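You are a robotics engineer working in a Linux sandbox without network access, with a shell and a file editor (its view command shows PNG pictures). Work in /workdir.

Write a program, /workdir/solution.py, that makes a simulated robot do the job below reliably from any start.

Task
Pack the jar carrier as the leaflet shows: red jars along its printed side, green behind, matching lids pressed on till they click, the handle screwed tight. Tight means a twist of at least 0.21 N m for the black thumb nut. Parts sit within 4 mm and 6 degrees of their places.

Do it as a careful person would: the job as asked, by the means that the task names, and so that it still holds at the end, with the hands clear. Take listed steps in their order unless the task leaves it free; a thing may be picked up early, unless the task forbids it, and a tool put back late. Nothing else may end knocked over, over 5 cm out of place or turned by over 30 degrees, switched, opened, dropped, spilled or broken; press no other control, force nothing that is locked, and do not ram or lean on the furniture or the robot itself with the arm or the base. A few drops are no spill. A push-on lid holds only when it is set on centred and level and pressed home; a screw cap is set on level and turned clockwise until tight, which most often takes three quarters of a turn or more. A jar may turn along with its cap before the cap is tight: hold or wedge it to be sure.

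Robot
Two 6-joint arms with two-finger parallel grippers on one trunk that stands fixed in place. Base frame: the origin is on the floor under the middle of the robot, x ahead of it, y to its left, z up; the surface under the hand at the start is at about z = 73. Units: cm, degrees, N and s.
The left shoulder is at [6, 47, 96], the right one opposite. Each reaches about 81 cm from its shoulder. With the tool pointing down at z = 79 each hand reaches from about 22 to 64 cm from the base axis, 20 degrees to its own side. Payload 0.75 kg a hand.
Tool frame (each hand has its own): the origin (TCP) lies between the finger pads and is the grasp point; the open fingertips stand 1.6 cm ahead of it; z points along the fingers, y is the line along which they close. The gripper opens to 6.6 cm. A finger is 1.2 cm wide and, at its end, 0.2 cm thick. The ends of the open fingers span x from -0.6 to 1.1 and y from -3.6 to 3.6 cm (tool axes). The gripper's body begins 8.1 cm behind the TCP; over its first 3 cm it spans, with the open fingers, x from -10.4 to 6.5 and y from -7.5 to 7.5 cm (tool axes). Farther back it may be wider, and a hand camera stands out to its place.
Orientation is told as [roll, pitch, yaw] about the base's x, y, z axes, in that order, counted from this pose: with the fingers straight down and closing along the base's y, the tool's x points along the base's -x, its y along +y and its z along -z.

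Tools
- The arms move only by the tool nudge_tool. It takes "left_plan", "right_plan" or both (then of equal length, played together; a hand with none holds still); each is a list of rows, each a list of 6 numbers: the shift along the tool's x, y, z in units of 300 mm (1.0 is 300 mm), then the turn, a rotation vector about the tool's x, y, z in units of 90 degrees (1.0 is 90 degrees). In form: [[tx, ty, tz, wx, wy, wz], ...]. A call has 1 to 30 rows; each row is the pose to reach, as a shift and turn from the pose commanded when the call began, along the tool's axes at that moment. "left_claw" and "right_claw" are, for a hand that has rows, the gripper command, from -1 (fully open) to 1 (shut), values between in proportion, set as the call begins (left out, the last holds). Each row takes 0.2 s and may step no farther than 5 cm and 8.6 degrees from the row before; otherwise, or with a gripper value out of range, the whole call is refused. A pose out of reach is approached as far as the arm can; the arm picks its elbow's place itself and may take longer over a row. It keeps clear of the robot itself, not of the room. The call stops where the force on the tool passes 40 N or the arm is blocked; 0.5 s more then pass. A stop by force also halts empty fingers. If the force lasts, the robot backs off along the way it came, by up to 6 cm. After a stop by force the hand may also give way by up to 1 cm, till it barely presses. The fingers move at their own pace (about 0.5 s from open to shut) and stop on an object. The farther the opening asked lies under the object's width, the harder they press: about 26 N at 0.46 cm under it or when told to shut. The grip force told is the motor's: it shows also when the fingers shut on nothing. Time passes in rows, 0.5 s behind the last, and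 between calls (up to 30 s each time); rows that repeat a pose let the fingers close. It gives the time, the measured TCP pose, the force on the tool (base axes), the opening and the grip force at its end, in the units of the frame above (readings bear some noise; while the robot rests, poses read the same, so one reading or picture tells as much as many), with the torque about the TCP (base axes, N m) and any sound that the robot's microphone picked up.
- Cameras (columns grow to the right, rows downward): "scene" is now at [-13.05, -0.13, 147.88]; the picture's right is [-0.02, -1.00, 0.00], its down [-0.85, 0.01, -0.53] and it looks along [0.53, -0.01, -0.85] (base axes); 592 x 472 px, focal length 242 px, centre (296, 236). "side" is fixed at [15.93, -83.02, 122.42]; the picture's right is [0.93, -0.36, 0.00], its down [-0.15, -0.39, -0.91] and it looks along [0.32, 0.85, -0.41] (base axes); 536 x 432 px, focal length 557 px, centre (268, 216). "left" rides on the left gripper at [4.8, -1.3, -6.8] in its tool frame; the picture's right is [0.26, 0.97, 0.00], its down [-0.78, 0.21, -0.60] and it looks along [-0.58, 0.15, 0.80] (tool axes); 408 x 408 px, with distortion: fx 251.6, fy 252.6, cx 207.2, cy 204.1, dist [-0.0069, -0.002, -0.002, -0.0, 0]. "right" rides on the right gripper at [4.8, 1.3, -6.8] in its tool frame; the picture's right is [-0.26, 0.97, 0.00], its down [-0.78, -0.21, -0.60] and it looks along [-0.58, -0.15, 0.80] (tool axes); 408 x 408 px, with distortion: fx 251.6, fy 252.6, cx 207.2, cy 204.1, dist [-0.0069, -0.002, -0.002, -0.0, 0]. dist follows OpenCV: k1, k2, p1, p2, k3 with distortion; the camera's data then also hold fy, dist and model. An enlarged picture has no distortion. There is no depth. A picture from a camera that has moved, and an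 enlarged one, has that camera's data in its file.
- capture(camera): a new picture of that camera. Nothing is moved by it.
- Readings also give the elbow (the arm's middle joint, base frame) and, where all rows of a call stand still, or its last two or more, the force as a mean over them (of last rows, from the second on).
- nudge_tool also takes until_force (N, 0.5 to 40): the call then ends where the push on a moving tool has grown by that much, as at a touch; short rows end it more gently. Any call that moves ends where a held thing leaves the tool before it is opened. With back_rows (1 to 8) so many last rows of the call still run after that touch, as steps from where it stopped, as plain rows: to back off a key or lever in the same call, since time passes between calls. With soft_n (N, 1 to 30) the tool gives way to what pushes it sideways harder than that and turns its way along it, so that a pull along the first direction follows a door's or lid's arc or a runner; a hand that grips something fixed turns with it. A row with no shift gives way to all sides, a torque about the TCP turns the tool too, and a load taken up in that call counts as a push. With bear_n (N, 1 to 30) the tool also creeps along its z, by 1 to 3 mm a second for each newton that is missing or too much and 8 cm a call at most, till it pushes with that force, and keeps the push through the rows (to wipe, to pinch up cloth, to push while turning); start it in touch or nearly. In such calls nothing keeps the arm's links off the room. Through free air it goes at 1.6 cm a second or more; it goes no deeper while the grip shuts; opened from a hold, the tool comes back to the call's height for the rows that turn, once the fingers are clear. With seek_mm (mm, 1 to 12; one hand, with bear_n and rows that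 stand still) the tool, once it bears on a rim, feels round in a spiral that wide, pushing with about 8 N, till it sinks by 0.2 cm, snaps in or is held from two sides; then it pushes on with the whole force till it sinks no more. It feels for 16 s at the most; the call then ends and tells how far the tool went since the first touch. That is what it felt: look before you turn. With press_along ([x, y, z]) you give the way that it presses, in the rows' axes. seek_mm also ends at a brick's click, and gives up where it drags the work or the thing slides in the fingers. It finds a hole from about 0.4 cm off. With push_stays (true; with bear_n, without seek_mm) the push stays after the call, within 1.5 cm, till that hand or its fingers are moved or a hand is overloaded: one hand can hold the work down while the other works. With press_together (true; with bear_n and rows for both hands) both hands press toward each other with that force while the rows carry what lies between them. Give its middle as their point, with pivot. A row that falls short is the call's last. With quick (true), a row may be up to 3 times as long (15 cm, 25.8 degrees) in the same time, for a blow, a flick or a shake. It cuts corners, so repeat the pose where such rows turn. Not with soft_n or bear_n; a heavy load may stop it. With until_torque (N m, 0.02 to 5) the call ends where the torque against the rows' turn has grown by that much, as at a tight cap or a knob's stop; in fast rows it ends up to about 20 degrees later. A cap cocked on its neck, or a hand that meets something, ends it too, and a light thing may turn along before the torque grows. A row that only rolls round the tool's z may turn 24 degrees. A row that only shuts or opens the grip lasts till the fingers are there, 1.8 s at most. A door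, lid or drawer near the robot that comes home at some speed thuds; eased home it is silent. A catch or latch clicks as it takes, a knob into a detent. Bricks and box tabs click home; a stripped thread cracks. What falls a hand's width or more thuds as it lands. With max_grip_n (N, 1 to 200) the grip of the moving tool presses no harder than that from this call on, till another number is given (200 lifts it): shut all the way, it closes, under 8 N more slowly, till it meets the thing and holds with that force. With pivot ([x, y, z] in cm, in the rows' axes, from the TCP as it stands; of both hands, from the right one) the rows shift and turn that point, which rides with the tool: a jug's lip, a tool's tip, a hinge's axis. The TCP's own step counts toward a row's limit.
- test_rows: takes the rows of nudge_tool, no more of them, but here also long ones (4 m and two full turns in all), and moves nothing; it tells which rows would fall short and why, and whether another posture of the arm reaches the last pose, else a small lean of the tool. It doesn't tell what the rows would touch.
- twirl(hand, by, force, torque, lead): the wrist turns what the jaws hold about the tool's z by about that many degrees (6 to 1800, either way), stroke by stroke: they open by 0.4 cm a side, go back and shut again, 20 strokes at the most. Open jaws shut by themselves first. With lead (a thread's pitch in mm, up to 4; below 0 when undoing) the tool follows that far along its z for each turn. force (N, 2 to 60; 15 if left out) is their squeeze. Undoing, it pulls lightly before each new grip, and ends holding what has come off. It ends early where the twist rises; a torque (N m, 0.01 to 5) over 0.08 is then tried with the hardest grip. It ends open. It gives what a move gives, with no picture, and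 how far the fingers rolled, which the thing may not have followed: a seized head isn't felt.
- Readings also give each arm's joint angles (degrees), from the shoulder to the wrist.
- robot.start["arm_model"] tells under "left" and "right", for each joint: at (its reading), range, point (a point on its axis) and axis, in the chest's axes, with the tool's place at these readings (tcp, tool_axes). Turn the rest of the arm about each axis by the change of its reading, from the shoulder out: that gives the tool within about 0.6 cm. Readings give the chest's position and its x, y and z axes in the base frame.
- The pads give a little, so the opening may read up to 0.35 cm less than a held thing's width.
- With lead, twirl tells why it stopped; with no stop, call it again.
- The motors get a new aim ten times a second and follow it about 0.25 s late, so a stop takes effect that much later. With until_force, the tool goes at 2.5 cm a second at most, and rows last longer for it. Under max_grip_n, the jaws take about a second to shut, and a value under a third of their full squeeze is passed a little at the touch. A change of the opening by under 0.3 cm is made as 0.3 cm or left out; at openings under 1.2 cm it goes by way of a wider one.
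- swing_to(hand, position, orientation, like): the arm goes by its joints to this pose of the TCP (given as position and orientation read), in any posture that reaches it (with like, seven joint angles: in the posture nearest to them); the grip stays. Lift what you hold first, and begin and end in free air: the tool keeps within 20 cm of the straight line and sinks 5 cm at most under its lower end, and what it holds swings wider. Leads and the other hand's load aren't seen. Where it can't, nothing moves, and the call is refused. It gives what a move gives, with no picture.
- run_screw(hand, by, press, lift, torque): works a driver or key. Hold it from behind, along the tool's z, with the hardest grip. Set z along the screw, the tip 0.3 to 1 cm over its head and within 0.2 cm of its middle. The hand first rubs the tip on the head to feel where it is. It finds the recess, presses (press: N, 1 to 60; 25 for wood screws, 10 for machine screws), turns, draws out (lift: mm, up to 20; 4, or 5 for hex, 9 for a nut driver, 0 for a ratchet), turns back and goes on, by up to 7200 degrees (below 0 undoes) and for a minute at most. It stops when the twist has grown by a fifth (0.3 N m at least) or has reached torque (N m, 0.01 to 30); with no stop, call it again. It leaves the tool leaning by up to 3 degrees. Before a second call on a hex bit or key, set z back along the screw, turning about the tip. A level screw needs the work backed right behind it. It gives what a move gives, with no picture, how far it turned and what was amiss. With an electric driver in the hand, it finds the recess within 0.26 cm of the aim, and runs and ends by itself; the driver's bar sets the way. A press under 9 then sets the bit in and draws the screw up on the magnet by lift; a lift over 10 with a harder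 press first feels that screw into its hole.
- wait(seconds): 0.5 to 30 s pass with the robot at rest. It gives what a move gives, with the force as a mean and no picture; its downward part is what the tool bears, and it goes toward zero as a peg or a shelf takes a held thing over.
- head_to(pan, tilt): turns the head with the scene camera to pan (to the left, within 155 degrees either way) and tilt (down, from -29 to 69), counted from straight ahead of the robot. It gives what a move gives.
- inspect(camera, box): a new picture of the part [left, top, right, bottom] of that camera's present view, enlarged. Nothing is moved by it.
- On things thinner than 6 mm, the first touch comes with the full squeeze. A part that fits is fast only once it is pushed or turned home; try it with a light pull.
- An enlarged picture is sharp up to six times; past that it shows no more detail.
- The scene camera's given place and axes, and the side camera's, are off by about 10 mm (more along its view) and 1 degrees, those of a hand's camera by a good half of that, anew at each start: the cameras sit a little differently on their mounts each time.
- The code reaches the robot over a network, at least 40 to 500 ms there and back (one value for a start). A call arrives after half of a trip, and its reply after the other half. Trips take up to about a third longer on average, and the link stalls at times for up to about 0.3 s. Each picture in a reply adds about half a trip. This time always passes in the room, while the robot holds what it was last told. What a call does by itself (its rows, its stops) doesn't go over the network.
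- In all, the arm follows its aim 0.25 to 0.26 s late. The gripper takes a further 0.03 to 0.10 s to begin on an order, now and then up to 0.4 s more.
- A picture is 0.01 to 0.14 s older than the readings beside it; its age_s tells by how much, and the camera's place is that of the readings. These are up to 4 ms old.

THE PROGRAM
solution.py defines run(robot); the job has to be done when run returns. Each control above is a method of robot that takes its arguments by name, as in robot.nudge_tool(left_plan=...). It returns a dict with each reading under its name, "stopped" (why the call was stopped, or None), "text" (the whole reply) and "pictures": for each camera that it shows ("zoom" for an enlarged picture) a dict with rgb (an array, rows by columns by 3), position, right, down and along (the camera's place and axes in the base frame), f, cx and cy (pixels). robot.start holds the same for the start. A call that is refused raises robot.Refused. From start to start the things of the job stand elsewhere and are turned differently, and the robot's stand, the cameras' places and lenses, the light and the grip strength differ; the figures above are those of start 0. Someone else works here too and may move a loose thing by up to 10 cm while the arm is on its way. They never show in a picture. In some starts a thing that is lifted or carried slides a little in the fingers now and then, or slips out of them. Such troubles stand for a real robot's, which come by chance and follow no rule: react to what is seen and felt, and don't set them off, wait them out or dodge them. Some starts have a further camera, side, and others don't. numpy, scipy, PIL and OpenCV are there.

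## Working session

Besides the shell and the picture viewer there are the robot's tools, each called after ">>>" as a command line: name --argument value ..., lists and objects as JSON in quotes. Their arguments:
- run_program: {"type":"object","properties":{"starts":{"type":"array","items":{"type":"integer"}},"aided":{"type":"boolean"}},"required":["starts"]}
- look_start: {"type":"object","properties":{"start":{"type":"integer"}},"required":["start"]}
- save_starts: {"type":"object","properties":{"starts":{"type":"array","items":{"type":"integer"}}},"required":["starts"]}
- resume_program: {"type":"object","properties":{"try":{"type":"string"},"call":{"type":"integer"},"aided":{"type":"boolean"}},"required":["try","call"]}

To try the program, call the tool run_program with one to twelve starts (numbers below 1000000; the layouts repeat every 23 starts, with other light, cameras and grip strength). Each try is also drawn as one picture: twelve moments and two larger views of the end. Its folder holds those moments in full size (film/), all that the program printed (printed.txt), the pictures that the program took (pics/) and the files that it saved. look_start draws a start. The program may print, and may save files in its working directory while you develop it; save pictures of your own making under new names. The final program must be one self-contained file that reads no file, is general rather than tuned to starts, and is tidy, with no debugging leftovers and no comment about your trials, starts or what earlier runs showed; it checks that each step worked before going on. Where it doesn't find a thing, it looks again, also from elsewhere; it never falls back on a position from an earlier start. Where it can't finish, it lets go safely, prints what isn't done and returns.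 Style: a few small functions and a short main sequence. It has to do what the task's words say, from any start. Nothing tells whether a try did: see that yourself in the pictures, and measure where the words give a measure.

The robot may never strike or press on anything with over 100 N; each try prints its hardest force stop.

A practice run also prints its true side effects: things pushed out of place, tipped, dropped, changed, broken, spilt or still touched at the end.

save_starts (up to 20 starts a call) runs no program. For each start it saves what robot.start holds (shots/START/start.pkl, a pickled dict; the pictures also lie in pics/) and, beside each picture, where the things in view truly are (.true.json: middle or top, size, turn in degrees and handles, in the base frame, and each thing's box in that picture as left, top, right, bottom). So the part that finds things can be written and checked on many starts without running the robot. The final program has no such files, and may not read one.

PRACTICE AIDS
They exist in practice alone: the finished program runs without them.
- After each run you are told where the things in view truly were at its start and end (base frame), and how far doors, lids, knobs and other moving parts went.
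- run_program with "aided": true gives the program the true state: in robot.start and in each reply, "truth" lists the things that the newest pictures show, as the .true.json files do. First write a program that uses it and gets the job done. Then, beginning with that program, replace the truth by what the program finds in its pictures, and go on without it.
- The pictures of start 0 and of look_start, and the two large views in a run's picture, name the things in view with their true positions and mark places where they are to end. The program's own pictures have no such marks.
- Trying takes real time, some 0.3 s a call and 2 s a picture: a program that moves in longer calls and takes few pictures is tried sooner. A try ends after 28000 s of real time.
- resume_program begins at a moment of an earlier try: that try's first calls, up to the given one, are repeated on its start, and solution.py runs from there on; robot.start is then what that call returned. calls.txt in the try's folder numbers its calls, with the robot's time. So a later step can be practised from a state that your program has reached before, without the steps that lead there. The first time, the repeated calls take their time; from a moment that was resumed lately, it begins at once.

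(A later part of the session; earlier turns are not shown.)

```bash
cd /workdir; cat src/e_planning.py src/f_arm.py
```

```text
# ---------------------------------------------------------------- planning

REACH, NEAR, NEVER = 59.6, 2.0, 1e3
LOW_ELBOW = UPPER_ARM * turn("z", 10.3)[:2, 0]
WIDTHS = {"jar": 5.0, "lid": 5.2, "nut": 2.94, "handle": 2.2, "long divider": 0.5, "short divider": 0.5}
LIFTS = {"carrier": 3.0, "long divider": 12.0, "short divider": 5.5, "jar": 6.0, "lid": 3.0, "handle": 4.5, "nut": 3.0}
LEAN_GAINS = {"long divider": 4.7, "short divider": 6.0, "jar": 9.0, "lid": 8.0, "handle": 6.0, "nut": 0.0}
CRAMPED_GAINS = {"jar": -0.5, "lid": 4.0}
LEANS = (0, 8, 15, 21, 27, 33, 38, 43, 48)
Grasp = namedtuple("Grasp", "tool width cost")
Plan = namedtuple("Plan", "cost hand grasp source goal")
NO_PLAN = Plan(NEVER, None, None, None, None)


class Step(namedtuple("Step", "kind colour place hand")):
    """A thing's place in the carrier, and the hand that usually brings it."""

    def __str__(self):
        return f"{self.colour} {self.kind}".strip()


STEPS = ([Step("long divider", "", shift(0, 0, FLOOR), "right")]
         + [Step("short divider", "", standing(0, y, 90, FLOOR), "right") for y in (CELL_X, -CELL_X)]
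         + [Step(kind, colour, shift(x, y, z), hand)
            for kind, z, hand in (("jar", FLOOR, "left"), ("lid", FLOOR + LID_SEAT, "right"))
            for colour, x in (("green", CELL_X), ("red", -CELL_X)) for y in (-CELL_Y, 0, CELL_Y)]
         + [Step("handle", "", shift(0, 0, POST_TOP), "left")]
         + [Step("nut", "", shift(0, STUD_Y * side, HANDLE_TOP), hand) for hand, side in SIDE.items()])
STAGES = (range(0, 3), range(3, 9), range(9, 15), range(15, 16), range(16, 18))


def pinch(x, y, low, heading, lean):
    """The tool's pose with its fingertips about (x, y), reaching down to `low`, and leaning toward the heading."""
    height = low + 0.6 * np.cos(np.radians(lean)) + 0.48 * abs(np.sin(np.radians(lean)))
    return standing(x, y, heading, height) @ turn("y", -lean) @ DOWN @ shift(-PAD_X, 0, 0.6 - TIP)


@functools.cache
def grasps(kind, upright=False):
    """The ways to hold a thing, in its own frame."""
    if kind == "carrier":
        spots = [(-6.75, y, 2.7, heading, 0.8, 0.1 * abs(y)) for y in (-7, -5, -2, 0, 2, 5, 7) for heading in (-90, 90)]
        spots += [(x, y, 2.7, 0, 1.8, 1.5) for x in (-5.2, -4) for y in (-STUD_Y, STUD_Y)]
        spots += [(0, y, 8.0, heading, 2.2, 2.5) for y in (-STUD_Y, STUD_Y) for heading in (-90, 90)]
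    elif SHAPES[kind].round:
        lows = {"jar": (4.0, 4.4), "lid": (0.25,), "nut": (0.55,)}[kind]
        spots = [(-PAD_X * (kind == "nut"), 0, low, 0, WIDTHS[kind], 2.0 * (low - lows[0])) for low in lows]
    else:
        offsets = {"handle": range(-4, 3), "long divider": range(-3, 4), "short divider": (-4.5, -3.7, -3, -2, -1.2)}
        spots = [(0, y, 0.25 if kind == "handle" else 1.8, 90, WIDTHS[kind], 0.08 * y * y) for y in offsets[kind]]
    return [Grasp(pinch(x, y, low, heading, lean), width, cost + lean / 25 + (lean / 35) ** 4)
            for x, y, low, heading, width, cost in spots for lean in ((0,) if upright else LEANS)]


def stances(kind, pose):
    """The poses in which a thing looks just the same."""
    step = 360 if kind == "carrier" else 15 if SHAPES[kind].round else 180
    return np.array([pose @ turn("z", angle) for angle in range(0, 360, step)])


@functools.cache
def gripper_points(hand, width):
    """Points on the gripper, and the room that each of them needs."""
    hulls = gripper_hulls(hand, width)
    fingers = np.vstack([np.vstack([corners, skin(corners, 0.45)]) for corners in hulls[:2]])
    body = np.vstack([np.vstack([corners, skin(corners, 1.1)]) for corners in hulls[2:]])
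    return np.vstack([fingers, body]), np.r_[np.full(len(fingers), 0.08), np.full(len(body), 0.4)]


def gaps_to(bodies, points, needs=0.0):
    """For each body and each row of points, the least gap between them, up to NEAR."""
    gaps, needs = np.full((len(bodies), len(points)), NEAR), np.broadcast_to(needs, points.shape[:2])
    rows, columns = np.nonzero(points[..., 2] < TABLE + STUD_TOP + 2 * NEAR)
    points, needs = points[rows, columns], needs[rows, columns]
    for gap, (shape, pose) in zip(gaps, bodies):
        corners = apply(pose, shape.corners)
        near = np.flatnonzero(points[:, 2] < corners[:, 2].max() + NEAR + 0.4)
        near = near[(np.abs(points[near, :2] - pose[:2, 3]) < shape.radius + NEAR + 0.4).all(1)]
        local = apply(inv(pose), points[near])
        np.minimum.at(gap, rows[near], np.min([solid.gaps(local) for solid in shape.solids], 0) - needs[near])
    return gaps


@functools.cache
def gripper_solids(hand, width):
    return [Solid(corners) for corners in gripper_hulls(hand, width)]


def gripper_gaps(bodies, hand, width, tools):
    """For each body and each tool pose, the room to spare between the two. The studs are too thin to be
    met by the gripper's points, so they are tested against its solids."""
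    points, needs = gripper_points(hand, round(width, 1))
    gaps = gaps_to(bodies, apply(tools, points), needs)
    for gap, (shape, pose) in zip(gaps, bodies):
        if shape is SHAPES["carrier"]:
            studs = apply(inv(tools) @ pose, STUD_AXES)
            for solid in gripper_solids(hand, round(width, 1)):
                np.minimum(gap, solid.distances(studs).min(1) - STUD_RADIUS - 0.3, out=gap)
    return gaps


@contextlib.contextmanager
def supposing(thing, pose, gone=()):
    """For a while, the thing is believed to have this pose and the others to be gone."""
    base = thing.base
    thing.base = thing.local @ inv(thing.pose) @ pose @ inv(thing.local) @ base
    for other in gone:
        other.lost = True
    try:
        yield
    finally:
        thing.base = base
        for other in gone:
            other.lost = False


def heading_of(hand, tool):
    """The direction of the arm, and how far the gripper is turned from it."""
    wrist = wrist_reach(hand, tool)
    arm = np.degrees(np.arctan2(wrist[..., 1], wrist[..., 0]))
    return arm, (np.degrees(np.arctan2(-tool[..., 0, 1], tool[..., 1, 1])) - arm + 180) % 360 - 180


def overreach(hand, tool):
    """How far the wrist lies beyond its reach, measured level. The elbow can't sink as low as the shoulder."""
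    wrist = wrist_reach(hand, tool)
    stretched = np.sqrt((REACH ** 2 - wrist[..., 2] ** 2).clip(0))
    bent = LOW_ELBOW[0] + np.sqrt((FOREARM ** 2 - (wrist[..., 2] - LOW_ELBOW[1]).clip(None, 0) ** 2).clip(0))
    return norm(wrist[..., :2], axis=-1) - np.minimum(stretched, bent)


def within_reach(hand, tool):
    """The same pose, drawn level toward the shoulder if it is out of reach."""
    outward = wrist_reach(hand, tool)[:2]
    return shift(*(-max(0.0, overreach(hand, tool)) * outward / norm(outward))) @ tool


def raised(pose, z):
    return shift(0, 0, z - pose[2, 3]) @ pose


def sweep(hand, start, end, step):
    """Poses after `start` up to `end`, about `step` cm apart, with the wrist on a straight line."""
    headings = [sum(heading_of(hand, pose)) for pose in (start, end)]
    first, last = (turn("z", -heading) @ frame(rotation=pose[:3, :3]) for heading, pose in zip(headings, (start, end)))
    bend = untwist(inv(first) @ last)
    count = int(max(norm(end[:3, 3] - start[:3, 3]) / step, abs(headings[1] - headings[0]) / (2.2 * step),
                    np.degrees(norm(bend)) / (2 * step))) + 1
    poses = []
    for share in np.arange(1, count + 1) / count:
        wrist = shoulder(hand) + (1 - share) * wrist_reach(hand, start) + share * wrist_reach(hand, end)
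        heading = (1 - share) * headings[0] + share * headings[1]
        poses.append(frame(wrist) @ turn("z", heading) @ first @ twist(share * bend) @ shift(0, 0, WRIST))
    return poses


class Planner:
    """Chooses grasps, paths and places from what the world is believed to be."""

    def __init__(self, world):
        self.world = world

    def costs(self, hand, tools, widths, bodies, lift, slack):
        """How awkward each tool pose is, if it is to be left straight upward by `lift`."""
        beyond = np.maximum(overreach(hand, tools), overreach(hand, shift(0, 0, lift) @ tools))
        twisted = np.abs(heading_of(hand, tools)[1])
        costs = np.where((beyond > slack) | (twisted > 140), NEVER, ramp(beyond, -3.1, 0) ** 2 + (twisted / 110) ** 2)
        for width in set(widths[costs < NEVER]):
            rows = np.flatnonzero((costs < NEVER) & (widths == width))
            points, needs = gripper_points(hand, round(width, 1))
            points = apply(tools[rows], points)
            height = points[..., 2] - TABLE
            gaps = np.vstack([gripper_gaps(bodies, hand, width, tools[rows]),
                              (height[:, needs > 0.1].min(1) - 0.5).clip(None, NEAR)])
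            foreign = (1.5 - self.world.ground_at(points)).clip(0, 4) * ramp(-height, -22, -6) * (self.world.inboard(points) > 2)
            costs[rows] += np.where(gaps < -slack, NEVER, 0.8 / (gaps.clip(0) + 0.15) - 0.8 / (NEAR + 0.15)).sum(0)
            costs[rows] += foreign.max(1) + 3 * (2.5 - self.world.before_leaflet(points).min(1)).clip(0, 4)
        return costs

    def stance_costs(self, hand, thing, pose, options, room, slack=0.0):
        """For each grasp, the cost of the best stance of the thing at this pose, and that stance."""
        poses = stances(thing.kind, pose)
        tools = np.vstack([poses @ grasp.tool for grasp in options])
        widths = np.repeat([min(6.6, grasp.width + room) for grasp in options], len(poses))
        with supposing(thing, pose):
            bodies = self.world.bodies(thing if thing.shape.round else None)
        lift = LIFTS[thing.kind] if self.in_carrier(pose) else min(3.0, LIFTS[thing.kind])
        costs = self.costs(hand, tools, widths, bodies, lift, slack).reshape(len(options), -1)
        return costs.min(1), poses[costs.argmin(1)]

    def in_carrier(self, pose):
        return (np.abs(apply(inv(self.world.carrier.pose), pose[:3, 3])[:2]) < (7.15, 11.45)).all()

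    def ends(self, thing, pose, room, upright=False):
        return {hand: self.stance_costs(hand, thing, pose, grasps(thing.kind, upright), room) for hand in SIDE}

    def join(self, thing, sources, goals, upright=False):
        """The best plan between a source and a goal, both as `ends` gives them."""
        options = grasps(thing.kind, upright)
        return min((Plan(grasp.cost + sources[hand][0][k] + goals[hand][0][k], hand, grasp, sources[hand][1][k],
                         goals[hand][1][k]) for hand in sources for k, grasp in enumerate(options)), key=lambda p: p.cost)

    def direct(self, thing, goal):
        upright = thing.kind == "nut" and self.in_carrier(goal)
        return self.join(thing, self.ends(thing, thing.pose, 1.4, upright), self.ends(thing, goal, 0.8, upright), upright)

    def free_spots(self, thing, first, then, reserved, count=12):
        """Roomy spots on the bare table to which one hand can bring a thing for another, the best first."""
        spots = GROUND.reshape(-1, 3)
        spots = spots[np.abs(spots[:, 1]) < 40]
        spots = spots[np.minimum(self.world.ground_at(spots), self.world.inboard(spots) + 1) > thing.shape.radius + 1.5]
        rim = ring(thing.shape.radius, 0.5, 12)[:, :3]
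        near, far = (gaps_to(self.world.bodies(thing) + reserved, spots[:, None] + rim * (k, k, 1)) for k in (1, 1 + 2 / thing.shape.radius))
        easy = {first: max(56, norm(thing.pose[:2, 3] - shoulder(first)[:2]) - 3), OTHER[first]: 56, then: 56}
        beyond = {hand: norm(spots[:, :2] - shoulder(hand)[:2], axis=1) - easy[hand] for hand in SIDE}
        costs = (NEVER * (near.min(0) < 0.8) + (2 * NEAR - near - far).sum(0) + 0.04 * norm(spots - thing.pose[:3, 3], axis=1)
                 + sum(0.05 * beyond[hand].clip(0) ** 2 if hand in (first, then) else 0.2 * (8 - beyond[hand]).clip(0) for hand in SIDE))
        chosen = []
        while len(chosen) < count and costs.min() < NEVER:
            chosen.append(spots[costs.argmin()])
            costs[norm(spots - chosen[-1], axis=1) < 3.5] = NEVER
        return [frame(spot) for spot in chosen]

    def via_table(self, thing, goal, hand, reserved=()):
        """The best plan to set a thing down where that hand can take it on, to `goal` if one is given."""
        upright, plans = thing.kind == "nut", []
        sources = self.ends(thing, thing.pose, 1.4)
        goals = None if goal is None else self.ends(thing, goal, 0.8, upright)
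        first = min(SIDE, key=lambda name: sources[name][0].min() - 6 * (name == hand))
        for spot in self.free_spots(thing, first, hand, list(reserved)):
            there = self.ends(thing, spot, 1.4)
            plan = self.join(thing, {first: sources[first]}, there)
            onward = self.ends(thing, spot, 1.4, True) if upright else there
            rest = onward[hand][0].min() if goal is None else self.join(thing, onward, goals, upright).cost
            plans.append(plan._replace(cost=plan.cost + rest))
        return min(plans, key=lambda plan: plan.cost, default=NO_PLAN)

    def reaches(self, thing, hand):
        return self.ends(thing, thing.pose, 1.4)[hand][0].min() < 6

    def onward(self, things, goal, hand):
        """The best next move of one of the things toward a goal, as (plan, thing, whether it ends on the table)."""
        moves = [(self.direct(thing, goal), thing, False) for thing in things]
        if things and "divider" not in things[0].kind and min(plan.cost for plan, _, _ in moves) > 7:
            goals = self.ends(things[0], goal, 0.8, things[0].kind == "nut")
            hand = min(SIDE, key=lambda name: goals[name][0].min() - 3 * (name == hand))
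            thing = min(things, key=lambda thing: norm(thing.pose[:3, 3] - shoulder(hand)))
            if goals[hand][0].min() < NEVER:
                plan = self.via_table(thing, goal, hand)
                if plan.cost > 30 and not self.reaches(thing, hand):
                    plan = self.via_table(thing, None, hand)
                moves.append((plan, thing, True))
        return min(moves, key=lambda move: move[0].cost + 2 * move[2], default=(NO_PLAN, None, False))

    def strain(self, poses, steps):
        """Roughly how hard these steps are to reach, for each pose of the carrier."""
        total = 0.0
        for step in steps:
            places, height = apply(poses, step.place[None, :3, 3])[:, 0], step.place[2, 3] + LIFTS[step.kind] + 22
            handover = 6.0 if step.kind == "jar" else 2.0
            upright, costs = np.sqrt(REACH ** 2 - (TABLE + height - shoulder("left")[2]) ** 2), []
            for hand, side in SIDE.items():
                behind_stud = step.place[0, 3] > 0 and step.place[1, 3] * side > CELL_X
                gain = (CRAMPED_GAINS if behind_stud else LEAN_GAINS)[step.kind]
                short = norm(places[:, :2] - shoulder(hand)[:2], axis=1) - upright - gain
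                costs.append(ramp(short, -3, 0) ** 2 + 8 * ramp(short, -0.8, 0.2) + short.clip(0) + handover * (hand != step.hand))
            total += np.min(costs, 0)
        return total

    def slide(self, poses):
        """The carrier's poses on its way to each of these."""
        start, shares = self.world.carrier.pose, np.linspace(0.15, 1, 8)
        return np.array([[start @ twist(share * untwist(inv(start) @ pose)) for share in shares] for pose in poses])

    def work_poses(self, steps):
        """Poses for the carrier as (cost, pose, things in the way), the best first."""
        carrier = self.world.carrier
        rim = carrier.shape.solids[0].edges[:, :3]
        rim = rim[rim[:, 2] > FLOOR - 0.01][::3]
        poses = twists(np.arange(40, 53), np.arange(-8, 22), TABLE, 0, 0, yaw_of(carrier.pose) + np.arange(-12, 13, 4))
        fixed = [(thing.shape, thing.pose) for thing in self.world.known("rack")]
        poses = poses[(self.world.inboard(apply(poses, rim)).min(1) > 0.5) & (gaps_to(fixed, apply(poses, rim)).min(0) > 0.5)]
        poses = poses[np.argsort(self.strain(poses, steps))[:1200]]
        loose = [thing for thing in self.world.known() if carrier not in thing.chain()]
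        gaps = gaps_to([(t.shape, t.pose) for t in loose], apply(self.slide(poses), rim).reshape(len(poses), -1, 3))
        gaps += (1.0 - gaps_to([(t.shape, t.pose) for t in loose], apply(carrier.pose, rim)[None])).clip(0, 0.6)
        prices = np.array([[{"nut": 1.0, "lid": 2.0, "jar": 2.5, "handle": 8.0}.get(thing.kind, NEVER)] for thing in loose])
        moves = np.array([untwist(inv(carrier.pose) @ pose) for pose in poses])
        costs = (self.strain(poses, steps) + np.where(gaps < 0.9, prices, 0.5 * (NEAR - gaps.clip(None, NEAR))).sum(0)
                 + 0.1 * norm(moves[:, :3], axis=1) + 6 * np.abs(moves[:, 5]))
        while costs.min() < NEVER:
            best = costs.argmin()
            yield costs[best], poses[best], [thing for thing, gap in zip(loose, gaps[:, best]) if gap < 0.9]
            costs[norm(moves[:, [0, 1, 5]] * (1, 1, 12) - moves[best, [0, 1, 5]] * (1, 1, 12), axis=1) < 2.5] = NEVER

    def crossing(self, hand, start, end, step, points):
        """Poses from one to the other, bowed toward the robot as far as it takes to keep these points off the leaflet."""
        poses = np.array(sweep(hand, start, end, step))
        bow = np.sin(np.linspace(0, np.pi, len(poses) + 1)[1:]).clip(0) ** 0.7
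        gaps = self.world.before_leaflet(apply(np.r_[[start], poses], points)).min(1)
        lack = (min(3.5, gaps[0], gaps[-1]) - gaps[1:]) / np.maximum(bow, 0.3)
        return [shift(-np.clip(lack.max(), 0, 15) * share) @ pose for share, pose in zip(bow, poses)]

    def route(self, hand, start, end, width, load=None, step=3.0):
        """Legs of poses from `start` up, across and down to `end`, as low as is safe."""
        bodies, points = self.world.bodies(load), gripper_points(hand, round(width, 1))[0]
        carried = apply(load.local, load.shape.skin) if load else points[:1]
        points, lowest = np.vstack([points, carried]), min(start[2, 3], end[2, 3])
        for z in np.r_[np.arange(lowest, TABLE + 26, 1.5), TABLE + 26]:
            first, last = (within_reach(hand, raised(pose, max(z, pose[2, 3]))) for pose in (start, end))
            across = np.array([first] + self.crossing(hand, first, last, 1.5, points))
            swept = apply(across, points)
            room = np.vstack([gripper_gaps(bodies, hand, width, across), gaps_to(bodies, apply(across, carried)),
                              swept[..., 2].min(1) - TABLE]).min(0)
            away = norm(across[:, None, :2, 3] - [start[:2, 3], end[:2, 3]], axis=2).min(1)
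            foreign = (self.world.ground_at(swept) < 0) & (swept[..., 2] < TABLE + 12) & (self.world.inboard(swept) > 2)
            if (room >= 0.9 + 0.9 * ramp(away, 0, 6)).all() and not foreign[away > 6].any():
                break
        legs = (sweep(hand, start, first, step), self.crossing(hand, first, last, step, points), sweep(hand, last, end, step))
        return [leg for leg, origin in zip(legs, (start, first, last)) if norm(leg[-1] - origin) > 0.05]

# ---------------------------------------------------------------- moving an arm

STIFFNESS = np.array([130, 245, 245, 50, 50, 12])
FRICTION = np.array([0.22, 0.72, 0.35, 0.1, 0.05, 0.25])
LEARNING = np.array([0.6, 0.6, 0.6, 0.3, 0.3, 0.3])
MOST_BIAS = np.array([0.8, 1.2, 2.5, 0.5, 1.0, 0.6])
JOINT_ENDS = np.array([180, -9.1, 180, 180, 180, 180])
WRIST_TURN = 158.0
WEIGHTS = {"jar": 1.8, "handle": 0.5}
PARKS = {hand: ([30, 38 * side, 100], [0, -40, -62 * side]) for hand, side in SIDE.items()}


def giving(hand, angles, weight, point):
    """How far each joint gives under a weight at a point, which is told from the joints' frames."""
    frames = np.array(joint_frames(hand, angles))
    axes = frames[np.arange(6), :3, ["xyz".index(axis) for axis in JOINT_AXES]]
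    torques = (axes * np.cross(point - frames[:6, :3, 3], (0, 0, -weight))).sum(1) / 100
    return np.degrees(torques / STIFFNESS)


def sagging(angles):
    """How far the joints give under the arm's own weight."""
    upper, fore, tool = np.cos(np.radians(np.cumsum(angles[[1, 2, 4]])))
    return np.array([0, 0.42 * upper + 0.94 * fore + 0.2 * tool, 0.58 * fore + 0.2 * tool, 0, 0, 0])


class Arm:
    """Brings the tool to true poses, leading each joint's command by its sag and friction."""

    def __init__(self, robot, hand):
        self.robot, self.hand, self.name = robot, hand, hand.name
        self.bias, self.drag, self.command = np.zeros(6), np.zeros(6), hand.read
        self.parked, self.adrift, self.load, self.reply, self.heard = False, True, None, robot.start, ""

    @property
    def pose(self):
        return self.hand.tool.pose

    def reading(self, name):
        return self.reply[f"{self.name}_{name}"]

    def call(self, tool, **arguments):
        try:
            self.reply = getattr(self.robot, tool)(**arguments)
        except self.robot.Refused as refusal:
            raise Trouble(f"a move was refused: {refusal}") from refusal
        self.hand.take(self.reply)
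        self.heard += "".join(line for line in self.reply["text"].splitlines() if line.startswith("heard"))
        return self.reply

    def holds(self, kind):
        """Whether the fingers are as far apart as they are on such a thing."""
        return 0.8 * WIDTHS[kind] < self.hand.width + 0.15 < WIDTHS[kind] + 0.5

    def swing_to_park(self):
        position, orientation = PARKS[self.name]
        self.call("swing_to", hand=self.name, position=position, orientation=orientation)
        self.command, self.drag, self.parked, self.adrift = tool_at(position, orientation), np.zeros(6), True, False

    def lead(self, angles, push=0.0):
        """How far the commands have to lead the joints for the tool to push down with that force."""
        weight = WEIGHTS.get(self.load.kind, 0) if self.load else 0
        return (self.bias + FRICTION * self.drag - sagging(angles)
                + giving(self.name, angles, push - weight, joint_frames(self.name, angles)[-1][:3, 3]))

    def commands_for(self, poses, pushes=0.0):
        commands, turned = [], self.hand.angles
        for angles, push in zip(map(self.hand.angles_for, poses), np.broadcast_to(pushes, len(poses))):
            moving = np.abs(angles - turned) > 0.08
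            self.drag, turned = np.where(moving, np.sign(angles - turned), self.drag), np.where(moving, angles, turned)
            command = joint_frames(self.name, np.minimum(angles + self.lead(angles, push), JOINT_ENDS))[-1]
            last = commands[-1] if commands else self.command
            change = untwist(inv(last) @ command)
            count = int(max(norm(change[:3]) / 4.8, np.degrees(norm(change[3:])) / 8.2)) + 1
            commands += [last @ twist(change * (k + 1) / count) for k in range(count)]
        return commands

    def send(self, commands, opening=None, **options):
        """Plays the commands, in as many calls as it takes. Tells whether they ended on a torque that was asked."""
        if opening is not None:
            options[self.name + "_claw"] = float(np.clip(1 - opening / 3.3, -1, 1))
        for first in range(0, len(commands), 30):
            chunk = commands[first:first + 30]
            rows = [(untwist(inv(self.command) @ command) / np.repeat((30, np.pi / 2), 3)).tolist() for command in chunk]
            self.call("nudge_tool", **{self.name + "_plan": rows}, **options)
            self.command, self.parked = chunk[-1], False
            if "out of reach" in self.reply["text"]:
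                self.lose_command()
                raise Trouble("a pose was out of reach")
            if self.reply["stopped"]:
                self.lose_command()
                if "until_torque" in options and "torque" in self.reply["stopped"]:
                    return True
                raise Trouble(self.reply["stopped"])
            if self.load and not self.holds(self.load.kind):
                raise Trouble(f"the {self.load} slipped out")
        return False

    def lose_command(self):
        """After a call that moved the command by itself, it is taken to be where the joints would rest."""
        self.drag, self.adrift = np.zeros(6), True
        self.command = joint_frames(self.name, self.hand.angles + self.lead(self.hand.angles))[-1]

    def move(self, *legs, opening=None, free=True):
        """Goes along legs of poses, with a short halt after each. In free air it learns how the joints sag."""
        self.send(self.commands_for([pose for leg in legs for pose in leg + leg[-1:]]), opening)
        if free and norm((self.pose - legs[-1][-1])[:3, 3]) > 3:
            raise Trouble("the hand met something")
        if free:
            angles = self.hand.angles
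            error = joints_for(self.name, self.command) - angles - self.lead(angles)
            self.bias = np.clip(self.bias + LEARNING * error.clip(-1, 1), -MOST_BIAS, MOST_BIAS)

    def press(self, pose, force, start=0.0):
        """Pushes straight down with a force that grows to so many N, if the tool is held at this pose."""
        pushes = np.r_[np.linspace(start, force, int(abs(force - start) / 2.5) + 2)[1:], force]
        self.send(self.commands_for([within_reach(self.name, pose)] * len(pushes), pushes))

    def rub(self, pose, force, radius):
        """Feels round a pose in a spiral that wide, pushing down with that force."""
        shares = np.linspace(0, 1, 30)
        spiral = [shift(*(radius * share * turn("z", 1080 * share)[:2, 0])) @ pose for share in shares]
        self.send(self.commands_for([within_reach(self.name, pose) for pose in spiral], force))

    def through(self, *poses, step=0.5, **options):
        """Goes slowly from pose to pose."""
        poses = [within_reach(self.name, pose) for pose in poses]
        self.move(*(sweep(self.name, a, b, step) for a, b in zip([self.pose] + poses, poses)), **options)

    def lower(self, pose, **options):
        """Comes onto a pose from straight above, so that friction always acts on the joints alike."""
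        self.through(raised(pose, max(self.pose[2, 3] - 0.3, pose[2, 3] + 0.5)), pose, **options)

    def miss(self, pose, lever=3.0):
        """How far sideways the tool is from a pose, with its turn counted at so many cm."""
        return np.hypot(norm(pose[:2, 3] - self.pose[:2, 3]), lever * norm(untwist(inv(pose) @ self.pose)[3:]))

    def roll(self, angle, step=23.0, **options):
        """Turns the last joint alone, clockwise for a tool that points down."""
        angles = np.linspace(0, angle, int(abs(angle) / step) + 2)
        return self.send([self.command @ turn("z", value) for value in np.r_[angles[1:], angle, angle]], **options)

    def screw(self, step):
        """Turns what is gripped as far as the wrist goes or till it binds. Tells the greatest twist that was read."""
        twists = [0.0]
        if self.roll(WRIST_TURN - self.hand.angles[5], step, until_torque=0.15):
            while len(twists) < 6 and max(twists) < 0.37:
                self.roll(2.0)
                twists.append(self.reading("wrist_torque")[2])
        return max(twists)

    def grip(self, opening):
        self.send([self.command] * 3, opening)
```

```bash
cd /workdir; sed -n 1,300p src/g_job.py
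```

```text
# ---------------------------------------------------------------- the job

HALVES, WHOLE = ((30, 76, -4, 44), (30, 76, -44, 4)), (30, 76, -44, 44)
LOOKOUTS = [(hand, pinch(x, y * side, TABLE + 22, -30 * side, 25)) for x, y in ((56, 22), (50, 6)) for hand, side in SIDE.items()]
ENTRIES = {"long divider": POST_TOP - FLOOR, "short divider": WALL_TOP - FLOOR, "jar": WALL_TOP - FLOOR,
           "lid": 1.2, "handle": STUD_TOP - POST_TOP, "nut": STUD_TOP - HANDLE_TOP}
THREAD, PITCH, NUT_GRASP = 0.8, 0.125, 2.2
TIGHT, WRIST_FRICTION = 0.21, 0.09
ON_STUD = spread((0.04, 0.04, 0.08), (0.3, 0.3, 0))


def aim_for(step):
    """The share of the allowed error that is aimed for. A jar is centred once more by its lid."""
    return 0.55 if step.kind == "lid" else 0.8


class Packer:
    def __init__(self, robot):
        self.robot, self.world = robot, World(robot.start)
        self.planner = Planner(self.world)
        self.arms = {name: Arm(robot, hand) for name, hand in self.world.hands.items()}
        self.homes, self.dropped = {}, []

    # ---- looking

    def scene_view(self, area):
        corners = box_corners(area[:2], area[2:], (TABLE, TABLE + 9))
        pixels = self.overview.project(corners).clip(0, self.overview.free.shape[::-1])
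        box = [int(value) for value in (*pixels.min(0), *pixels.max(0))]
        view = View(self.robot.inspect(camera="scene", box=box)["pictures"]["zoom"], self.world.scene)
        self.world.mask_robot(view)
        return view

    def hand_view(self, arm):
        view = arm.hand.view(self.robot.capture(camera=arm.name)["pictures"][arm.name])
        self.world.mask_robot(view)
        return view

    def table_views(self):
        return [self.scene_view(area) for area in HALVES], self.scene_view(WHOLE)

    def first_look(self):
        self.robot.head_to(pan=0, tilt=48)
        for arm in self.arms.values():
            arm.swing_to_park()
        picture = self.robot.capture(camera="scene")["pictures"]["scene"]
        self.world.scene.put(camera_pose(picture), SCENE_DOUBT)
        self.overview = View(picture, self.world.scene)
        halves, whole = self.table_views()
        self.world.level_camera(halves)
        self.world.find_leaflet(whole)
        self.world.survey(halves, whole)
        for arm in self.arms.values():
            view = arm.hand.view(self.robot.capture(camera=arm.name)["pictures"][arm.name])
            arm.hand.calibrate_mount([view, View(self.robot.start["pictures"][arm.name], arm.hand.camera)])
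            self.world.mask_robot(view)
            self.world.track([view], [])
        self.world.map_ground(whole)
        self.world.find_front(whole)
        self.search()

    def search(self):
        """Looks with the hands' cameras for whatever the head's does not show."""
        for hand, pose in LOOKOUTS:
            if self.world.lacking():
                self.travel(self.arms[hand], pose)
                view = self.hand_view(self.arms[hand])
                self.world.track([view], [])
                self.world.survey([view], view)

    def look(self, arm, things, scene=False):
        """Fits the belief to the hand's picture, and to one from the head if asked. Gives the supports."""
        for thing in things:
            thing.loosen()
        support = {}
        if scene:
            x, y = arm.pose[:2, 3]
            support = self.world.track([self.scene_view((x - 14, x + 14, y - 17, y + 17))], things)
        doubtful = [thing for thing in things if support.get(thing, 0) < 0.8 and (thing.shape.round or not thing.holder)]
        for thing, value in self.world.track([self.hand_view(arm)], doubtful).items():
            support[thing] = max(value, support.get(thing, 0))
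        return support

    def find_things(self, step):
        """Checks where everything is, and searches for what is gone, from the head and then from the hands."""
        world = self.world
        halves, whole = self.table_views()
        world.review(halves)
        world.survey(halves, whole)
        for thing in (thing for thing in self.dropped if thing.lost):
            world.retrieve(halves, thing, [self.homes[thing], self.seat_of(step)])
        self.dropped = [thing for thing in self.dropped if thing.lost]
        world.map_ground(whole)
        self.search()

    # ---- moving an arm about

    def travel(self, arm, pose, opening=None):
        self.park(self.arms[OTHER[arm.name]])
        self.go(arm, pose, opening)

    def go(self, arm, pose, opening=None):
        width = max(arm.hand.width, opening or 0)
        arm.move(*self.planner.route(arm.name, arm.pose, pose, width, arm.load, 2.5 if arm.load else 4.0), opening=opening)

    def park(self, arm):
        if not arm.parked:
            self.go(arm, tool_at(*PARKS[arm.name]))
            arm.parked = True
        if arm.adrift:
            arm.swing_to_park()

    def hover(self, arm, target, things, tolerance, lever=3.0, scene=False):
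        """Brings the tool onto the pose that `target` gives, as exactly as the pictures tell."""
        for _ in range(4):
            arm.lower(target())
            self.look(arm, things, scene)
            if arm.miss(target(), lever) < tolerance:
                break
            if arm.miss(target(), lever) > 1.6:
                raise Trouble(f"the {things[0]} has shifted")

    # ---- taking and letting go

    def approach(self, arm, thing, plan):
        """Brings the open fingers round a thing."""
        grasp = inv(thing.pose) @ plan.source @ plan.grasp.tool
        clear = (WALL_TOP if thing.kind == "carrier" else thing.shape.height) - grasp[2, 3] + TIP
        before = thing.pose

        def target(height):
            return within_reach(arm.name, shift(0, 0, height) @ thing.pose @ grasp)

        self.travel(arm, target(clear + 2.0), min(6.6, plan.grasp.width + 1.4))
        rack = [thing.parent] if getattr(thing.parent, "kind", "") == "rack" else []
        if self.look(arm, rack + [thing], scene=True).get(thing, 0) < 0.55 or norm((thing.pose - before)[:3, 3]) > 1.2:
            raise Trouble(f"the {thing} is not where it was")
        self.hover(arm, lambda: target(clear + 0.4), [thing], 0.18)
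        arm.lower(target(0), free=False)
        return grasp

    def pick(self, arm, thing, plan):
        grasp = self.approach(arm, thing, plan)
        x, _, z, _, pitch, _ = untwist(inv(arm.pose) @ thing.pose @ grasp)
        arm.grip(0)
        if not arm.holds(thing.kind):
            raise Trouble(f"the fingers did not close on the {thing}")
        self.homes[thing] = thing.parent, thing.pose
        thing.hold(arm.hand, twist((x, 0, z, 0, pitch, 0)) @ inv(plan.grasp.tool))
        arm.load = thing

    def withdraw(self, arm, top):
        """Opens the fingers a little and draws them up, to above that height."""
        arm.load = None
        arm.grip(min(6.6, arm.hand.width + 1.0))
        arm.through(shift(0, 0, np.clip(top + TIP + 1.5 - arm.pose[2, 3], 1, 5.5)) @ arm.pose, step=0.8)

    def release(self, arm, parent, level):
        thing = arm.load
        thing.set_down(parent, level)
        self.withdraw(arm, thing.pose[2, 3] + thing.shape.height)
        if self.look(arm, [thing], scene=True).get(thing, 1) < 0.5:
            if "divider" in thing.kind:
                self.give_up_on(thing)
            raise Trouble(f"the {thing} did not stay where it was put")

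    def give_up_on(self, thing):
        thing.lost, thing.holder = True, None
        self.dropped.append(thing)

    # ---- putting things down

    def tool_for(self, arm, goal, height=0.0):
        """The tool's pose that puts the load so high over the goal."""
        return within_reach(arm.name, shift(0, 0, height) @ goal @ inv(arm.load.local))

    def stance(self, arm, goal):
        """The goal, turned the way round in which the load is best put there as it is held now."""
        grasp = Grasp(inv(arm.load.local), arm.hand.width + 0.15, 0)
        (cost,), (pose,) = self.planner.stance_costs(arm.name, arm.load, goal, [grasp], 0.8, slack=0.3)
        if cost >= NEVER:
            raise Trouble(f"the {arm.load} can't be put down as it is held")
        return pose

    def sink(self, arm, pose, tolerance, forces=(4, 8)):
        """Pushes harder and harder till the tool is about down at the pose. Tells how far above it stays."""
        last = 0
        for force in forces:
            if arm.pose[2, 3] - pose[2, 3] < tolerance:
                break
            arm.press(pose, force, last)
            last = force
        return arm.pose[2, 3] - pose[2, 3]

    def put_on_table(self, arm, goal):
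        self.travel(arm, self.tool_for(arm, self.stance(arm, goal), 2.0))
        self.look(arm, [arm.load], scene=True)
        pose = self.tool_for(arm, self.stance(arm, goal))
        arm.lower(pose, free=False)
        self.sink(arm, pose, 0.05, (3,))
        self.release(arm, None, TABLE)

    def bring(self, arm, base, place):
        """Holds the load over its place on the base. Gives that place, turned as the load is to go in."""
        thing = arm.load
        for _ in range(3):
            held, goal = thing.local, self.stance(arm, base.pose @ place)
            turned = inv(base.pose) @ goal
            self.travel(arm, self.tool_for(arm, goal, ENTRIES[thing.kind] + 2.5))
            if self.look(arm, [thing, base], scene=True).get(base, 1) < 0.5:
                raise Trouble(f"the {base} is not where it was")
            if norm(untwist(inv(held) @ thing.local) * (1, 1, 1, 8, 8, 0)) < 0.5:
                break
        return turned

    def tip_in(self, arm, place, rim):
        """Brings a divider past a rim one end after the other, each held off from its side."""
        thing, carrier = arm.load, self.world.carrier
        slant = np.degrees(0.62 / thing.shape.radius)

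        def target(along, height, angle):
            return self.tool_for(arm, carrier.pose @ place @ shift(0, along, rim + height) @ turn("x", angle))

        self.hover(arm, lambda: target(0.35, 1.15, slant), [thing, carrier], 0.18, 6.0, scene=True)
        arm.through(target(0.4, 0, slant), target(-0.45, -0.1, slant), target(-0.45, -0.8, 0), step=0.3, free=False)
        self.sink(arm, target(-0.45, -0.8, 0), 0.4)
        self.look(arm, [thing], scene=True)
        if apply(inv(carrier.pose @ place) @ thing.pose, thing.shape.corners[::2])[:, 2].max() > rim - 0.15:
            raise Trouble(f"the {thing} caught on a rim")

    def seat(self, arm, base, place):
        pose = self.tool_for(arm, base.pose @ place)
        arm.through(pose, step=0.4, free=False)
        if self.sink(arm, pose, 0.05, (3, 6, 10)) > 0.4:
            raise Trouble(f"the {arm.load} did not go home")
        arm.press(arm.pose, 1.5, 1.5)

    def centre(self, arm, place):
        """Shifts the load where it stands till it is at its place, aiming off by what the arm falls short."""
        thing, carrier, aim = arm.load, self.world.carrier, np.zeros(2)
        for _ in range(4):
            self.look(arm, [thing])
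            goal = min(stances(thing.kind, carrier.pose @ place), key=lambda pose: norm(pose - thing.pose))
            if arm.miss(self.tool_for(arm, goal), 0 if thing.shape.round else 5) < (0.13 if thing.kind == "lid" else 0.2):
                break
            pose = self.tool_for(arm, shift(*aim) @ goal)
            arm.through(shift(0, 0, 0.3) @ pose, pose, step=0.2, free=False)
            aim = (aim + 0.7 * (goal - thing.pose)[:2, 3]).clip(-0.3, 0.3)
            if thing.kind == "lid":
                jar = self.occupant("jar", shift(0, 0, -LID_SEAT) @ place)
                jar.put(standing(*thing.pose[:2, 3], 0, jar.pose[2, 3]), jar.play(), carrier)

    def fit_divider(self, arm, base, place):
        for rim in (POST_TOP, WALL_TOP) if arm.load.kind == "long divider" else (WALL_TOP,):
            self.tip_in(arm, place, rim - FLOOR)
        self.seat(arm, base, place)

    def fit_jar(self, arm, base, place):
        self.hover(arm, lambda: self.tool_for(arm, base.pose @ place, ENTRIES["jar"] + 0.5), [arm.load, base], 0.2)
        self.seat(arm, base, place)

    def fit_lid(self, arm, jar, place):
        self.hover(arm, lambda: self.tool_for(arm, jar.pose @ place, ENTRIES["lid"] + 0.5), [arm.load, jar], 0.15)
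        pose, last, arm.heard = self.tool_for(arm, jar.pose @ place), 0, ""
        arm.through(shift(0, 0, 0.6) @ pose, step=0.3, free=False)
        for force in (5, 16, 21, 26, 32):
            arm.press(pose, force, last)
            last = force
            if arm.heard:
                break
        arm.press(arm.pose, 1.0, last)
        if not arm.heard:
            raise Trouble(f"the {arm.load} did not click")

    def threaded(self, arm, place):
        """How far the studs stand in the held handle's holes, by what the pictures show."""
        self.look(arm, [arm.load, self.world.carrier], scene=True)
        holes = apply(inv(self.world.carrier.pose) @ arm.load.pose, [(0, y, 0) for y in (-STUD_Y, STUD_Y)])
        return STUD_TOP - holes[:, 2]

    def fit_handle(self, arm, base, place):
        def target(height):
            return self.tool_for(arm, base.pose @ place, ENTRIES["handle"] + height)

        self.hover(arm, lambda: target(0.6), [arm.load, base], 0.12, STUD_Y, scene=True)
        arm.lower(target(0), free=False)
        for radius in (0, 0.3, 0.55):
            if radius:
                arm.rub(target(0), 5, radius)
            arm.press(target(0), 6, 5 if radius else 0)
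            if self.threaded(arm, place).min() > 0.25:
                return self.seat(arm, base, place)
        raise Trouble("the handle did not find the studs")

    def fit_nut(self, arm, base, place):
        """Slides a nut down its stud to where the thread begins."""
        def target(height):
            return self.tool_for(arm, base.pose @ place, height)
```

```bash
cd /workdir; sed -n 301,600p src/g_job.py
```

```text
        self.hover(arm, lambda: target(ENTRIES["nut"] + 0.6), [arm.load, base], 0.12, scene=True)
        arm.lower(target(ENTRIES["nut"] - 0.3), free=False)
        for radius in (0, 0.35):
            if radius:
                arm.rub(target(ENTRIES["nut"]), 4, radius)
            arm.through(target(THREAD - 0.1), step=0.25, free=False)
            if self.sink(arm, target(THREAD), 0.15, (4,)) < 0.35:
                return arm.press(arm.pose, 1.5, 1.5)
        raise Trouble("the nut did not find its stud")

    def over_nut(self, arm, nut, step, twisted, height=0.0):
        """The upright tool on the stud's axis, so high over its grip on the nut and so far turned from the arm."""
        tool = standing(*(self.world.carrier.pose @ step.place)[:2, 3], 0, nut.pose[2, 3] + NUT_GRASP + height)
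        return tool @ turn("z", heading_of(arm.name, tool @ DOWN)[0] + twisted) @ DOWN

    def tighten(self, nut, step):
        """Turns a nut that sits on its stud, stroke by stroke, till it is tight."""
        carrier = self.world.carrier
        arm = min(self.arms.values(), key=lambda arm: norm(nut.pose[:3, 3] - shoulder(arm.name)))
        self.travel(arm, self.over_nut(arm, nut, step, 0, 2.5), WIDTHS["nut"] + 1.0)
        for _ in range(12):
            arm.roll(-WRIST_TURN - arm.hand.angles[5])
            twisted = heading_of(arm.name, arm.pose)[1]
            nut.put(raised(carrier.pose @ step.place, nut.pose[2, 3]), ON_STUD, carrier)
            self.hover(arm, lambda: self.over_nut(arm, nut, step, twisted), [carrier], 0.22)
            arm.grip(0)
            if not arm.holds("nut"):
                raise Trouble("the fingers did not close on the nut")
            height, start = (nut.pose - carrier.pose @ step.place)[2, 3], arm.hand.angles[5]
            if height > THREAD - 0.2:
                arm.press(arm.pose, 3)
            nut.twist = arm.screw(23 if height > 0.24 else 7) - WRIST_FRICTION
            nut.base = shift(0, 0, -min(height, PITCH * (arm.hand.angles[5] - start) / 360)) @ nut.base
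            if nut.twist > TIGHT:
                break
            arm.grip(WIDTHS["nut"] + 1.0)
        self.withdraw(arm, nut.pose[2, 3] + nut.shape.height)
        arm.roll(-arm.hand.angles[5])
        self.look(arm, [nut, carrier], scene=True)

    def insert(self, arm, step):
        """Fits the load at the step's place, with a fresh start if it catches."""
        thing, base = arm.load, self.seat_of(step)[0]
        fit = getattr(self, "fit_" + thing.kind.split()[-1])
        for attempts_left in (2, 1, 0):
            place = self.bring(arm, base, shift(0, 0, LID_SEAT) if thing.kind == "lid" else step.place)
            try:
                return fit(arm, base, place)
            except Trouble as trouble:
                if not attempts_left or not arm.holds(thing.kind):
                    raise
                print(f"Trying again: {trouble}")
            if not thing.shape.round:
                self.present(arm)

    def present(self, arm):
        """Shows the side of a long load to the head's camera, to learn how it hangs in the fingers."""
        self.travel(arm, self.tool_for(arm, self.homes[arm.load][1], 8.0))
        arm.load.fade(1.0, arm.load.play())
        self.look(arm, [arm.load], scene=True)

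    # ---- making room and reach

    def set_aside(self, thing, plan):
        if plan.cost >= NEVER:
            raise Trouble(f"there is no room for the {thing}")
        self.pick(self.arms[plan.hand], thing, plan)
        self.put_on_table(self.arms[plan.hand], plan.goal)

    def own_hand(self, thing, carrier):
        """The hand that will pack a loose thing when the carrier has that pose."""
        if thing.kind != "nut":
            return next(step.hand for step in STEPS if step.kind == thing.kind)
        others = [nut.pose[1, 3] for nut in self.world.known("nut") if nut is not thing]
        stud = apply(carrier, (0, STUD_Y if thing.pose[1, 3] > max(others, default=0) else -STUD_Y, 0))
        return "left" if stud[1] > 0 else "right"

    def pass_on(self, thing, hand):
        """Brings a thing within that hand's reach, if it is not and there is a spot for it."""
        if not self.planner.reaches(thing, hand) and (plan := self.planner.via_table(thing, None, hand)).cost < 18:
            self.set_aside(thing, plan)

    def clear_way(self, pose, blockers):
        """Takes these things out of the carrier's way to a pose. The nuts go to their hands first, while there is room."""
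        reserved = [(self.world.carrier.shape, way) for way in self.planner.slide([pose])[0]]
        nuts = [nut for nut in self.world.known("nut") if not nut.packed]
        hands = {thing: self.own_hand(thing, pose) for thing in nuts + blockers}
        for thing, hand in hands.items():
            before = thing.pose[:2, 3]
            self.pass_on(thing, hand)
            if thing in blockers or norm(thing.pose[:2, 3] - before) > 2:
                plans = (self.planner.via_table(thing, None, name, reserved) for name in (hand, OTHER[hand]))
                self.set_aside(thing, next((plan for plan in plans if plan.cost < 30), NO_PLAN))

    def draw_carrier(self, steps, insist=False):
        """Slides the carrier to where these steps are better reached, after clearing its way."""
        carrier, planner = self.world.carrier, self.planner
        now = NEVER if insist else planner.strain(carrier.pose[None], steps)[0]
        for cost, pose, blockers in itertools.islice(planner.work_poses(steps), 40):
            if cost > now - 2:
                break
            with supposing(carrier, carrier.pose, blockers):
                movable = planner.direct(carrier, pose).cost < NEVER
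            with supposing(carrier, pose, blockers):
                ready = movable and self.next_move(steps[0])[0].cost < 16
            if ready:
                self.clear_way(pose, blockers)
                return self.pull(pose)

    def pull(self, pose):
        carrier = self.world.carrier
        plan = self.planner.direct(carrier, pose)
        arm = self.arms[plan.hand]
        self.approach(arm, carrier, plan)
        arm.grip(0)
        grasp = inv(carrier.pose) @ arm.pose
        arm.move(sweep(arm.name, arm.pose, pose @ grasp, 0.5), free=False)
        moved = arm.pose @ inv(grasp)
        carrier.put(standing(*moved[:2, 3], yaw_of(moved)), on_table(0.5, 2))
        self.withdraw(arm, arm.pose[2, 3] + 1)
        if self.look(arm, [carrier], scene=True).get(carrier, 0) < 0.5:
            raise Trouble("the carrier did not follow")

    # ---- the steps

    def occupant(self, kind, place):
        """The thing of a kind that is at a place in the carrier, if one is."""
        goal = self.world.carrier.pose @ place
        return next((thing for thing in self.world.known(kind) if norm((thing.pose - goal)[:3, 3]) < 2.2), None)

    def seat_of(self, step):
        """What a step's thing rests on, and its pose there."""
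        jar = step.kind == "lid" and self.occupant("jar", shift(0, 0, -LID_SEAT) @ step.place)
        return (jar, jar.pose @ shift(0, 0, LID_SEAT)) if jar else (self.world.carrier, self.world.carrier.pose @ step.place)

    def loose(self, step):
        placed = [self.occupant(other.kind, other.place) for other in STEPS if other.kind == step.kind]
        things = [t for t in self.world.known(step.kind) if t.colour == step.colour and not (t.packed and t in placed)]
        return [thing for thing in things if self.planner.in_carrier(thing.pose)] or things

    def fault(self, step):
        """How far the step's thing is from its place, as a share of what is allowed."""
        thing = self.world.known("carrier") and self.occupant(step.kind, step.place)
        if not thing or not thing.packed or step.kind == "nut" and thing.twist < TIGHT:
            return np.inf
        offset = inv(self.world.carrier.pose @ step.place) @ thing.pose
        yaw = 0 if thing.shape.round else (yaw_of(offset) + 90) % 180 - 90
        return max(norm(offset[:3, 3]) / 0.4, np.hypot(tilt_of(offset), yaw) / 6)

    def next_move(self, step):
        return self.planner.onward(self.loose(step), self.world.carrier.pose @ step.place, step.hand)

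    def fetch(self, steps):
        """Picks up a thing for the first step, by way of the table if no one grasp serves both ends."""
        for _ in range(5):
            plan, thing, via_table = self.next_move(steps[0])
            if thing is None:
                raise Trouble(f"no loose {steps[0]} is to be seen")
            if plan.cost > 30:
                self.draw_carrier(steps, insist=True)
            elif via_table:
                self.set_aside(thing, plan)
            else:
                self.pick(self.arms[plan.hand], thing, plan)
                return self.arms[plan.hand]
        raise Trouble(f"the {thing} can't be brought to its place")

    def place(self, steps):
        """Brings a thing to the first step's place."""
        step = steps[0]
        arm = self.fetch(steps)
        arm.load.packed = False
        self.insert(arm, step)
        arm.load.packed = True
        self.settle(arm, step)

    def adjust(self, thing, step):
        """Shifts a thing that sits badly at its place."""
        plan = self.planner.direct(thing, thing.pose)
        if plan.cost >= NEVER:
            raise Trouble(f"the {thing} sits badly and is out of reach")
        self.pick(self.arms[plan.hand], thing, plan)
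        self.settle(self.arms[plan.hand], step)

    def settle(self, arm, step):
        base, pose = self.seat_of(step)
        if step.kind in ("short divider", "jar", "lid"):
            self.centre(arm, step.place)
        self.release(arm, base, arm.load.pose[2, 3] if step.kind == "nut" else pose[2, 3])

    def pack(self, steps):
        """Does what the first step still needs."""
        step = steps[0]
        thing = self.occupant(step.kind, step.place)
        if thing and "divider" in step.kind and self.fault(step) > 1.5:
            thing.packed = False
        if not thing or not thing.packed:
            self.place(steps)
        elif step.kind != "nut":
            self.adjust(thing, step)
        if step.kind == "nut" and self.occupant("nut", step.place):
            self.tighten(self.occupant("nut", step.place), step)

    def put_back(self, arm):
        """Puts a thing that could not be packed back where it was taken."""
        parent, pose = self.homes[arm.load]
        if parent is None:
            return self.put_on_table(arm, pose)
        place = inv(parent.pose) @ pose
        if parent.kind == "rack":
            place = min((slot for _, slot in RACKED), key=lambda slot: norm(slot - place))
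        place = self.bring(arm, parent, place)
        self.hover(arm, lambda: self.tool_for(arm, parent.pose @ place, 1.5), [arm.load, parent], 0.15, 6.0, scene=True)
        self.seat(arm, parent, place)
        self.release(arm, parent, (parent.pose @ place)[2, 3])

    def clear_hands(self):
        """Empties both hands and parks them."""
        for arm in self.arms.values():
            if arm.load and arm.holds(arm.load.kind) and not arm.load.packed:
                with contextlib.suppress(Trouble):
                    self.put_back(arm)
            if arm.load:
                self.give_up_on(arm.load)
            if arm.load or arm.reading("grasp_force") > 3:
                self.withdraw(arm, arm.pose[2, 3])
            self.park(arm)

    def achieve(self, number):
        """Works at a step till the pictures show it done. It asks for less margin with every attempt."""
        step, stopped = STEPS[number], False
        for allowed in np.linspace(aim_for(step), 1.0, 7):
            try:
                if stopped:
                    self.clear_hands()
                    self.find_things(step)
                    if self.fault(step) < allowed:
                        return
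                if number in (0, 1, 3) or stopped and self.fault(step) > 2:
                    self.draw_carrier(STEPS[number:])
                self.pack(STEPS[number:])
                stopped = self.fault(step) > 2
                if self.fault(step) < allowed:
                    return
            except Trouble as trouble:
                stopped = True
                print(f"Looking again: {trouble}")
        if self.fault(step) > 2:
            raise Trouble(f"the {step} could not be packed")

    def inspect(self, numbers):
        """Looks at the carrier with the hands out of the way. Gives those of the steps that are not done."""
        self.clear_hands()
        x, y = self.world.carrier.pose[:2, 3]
        packed = [thing for thing in self.world.known() if thing.packed]
        for thing in packed:
            thing.loosen()
        self.world.track([self.scene_view((x - 10, x + 16, y - 16, y + 16))], packed)
        return [number for number in numbers if self.fault(STEPS[number]) > aim_for(STEPS[number]) + 0.1]


def run(robot):
    packer = Packer(robot)
    try:
        packer.first_look()
        for stage in STAGES:
            for number in stage:
                packer.achieve(number)
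            for number in packer.inspect(stage):
                packer.achieve(number)
        packer.clear_hands()
    except Trouble as trouble:
        print(f"Giving up: {trouble}")
        with contextlib.suppress(Trouble):
            packer.clear_hands()
    undone = [str(step) for step in STEPS if packer.fault(step) > 1]
    print("Not done: " + ", ".join(undone) if undone else "The carrier is packed.")
```

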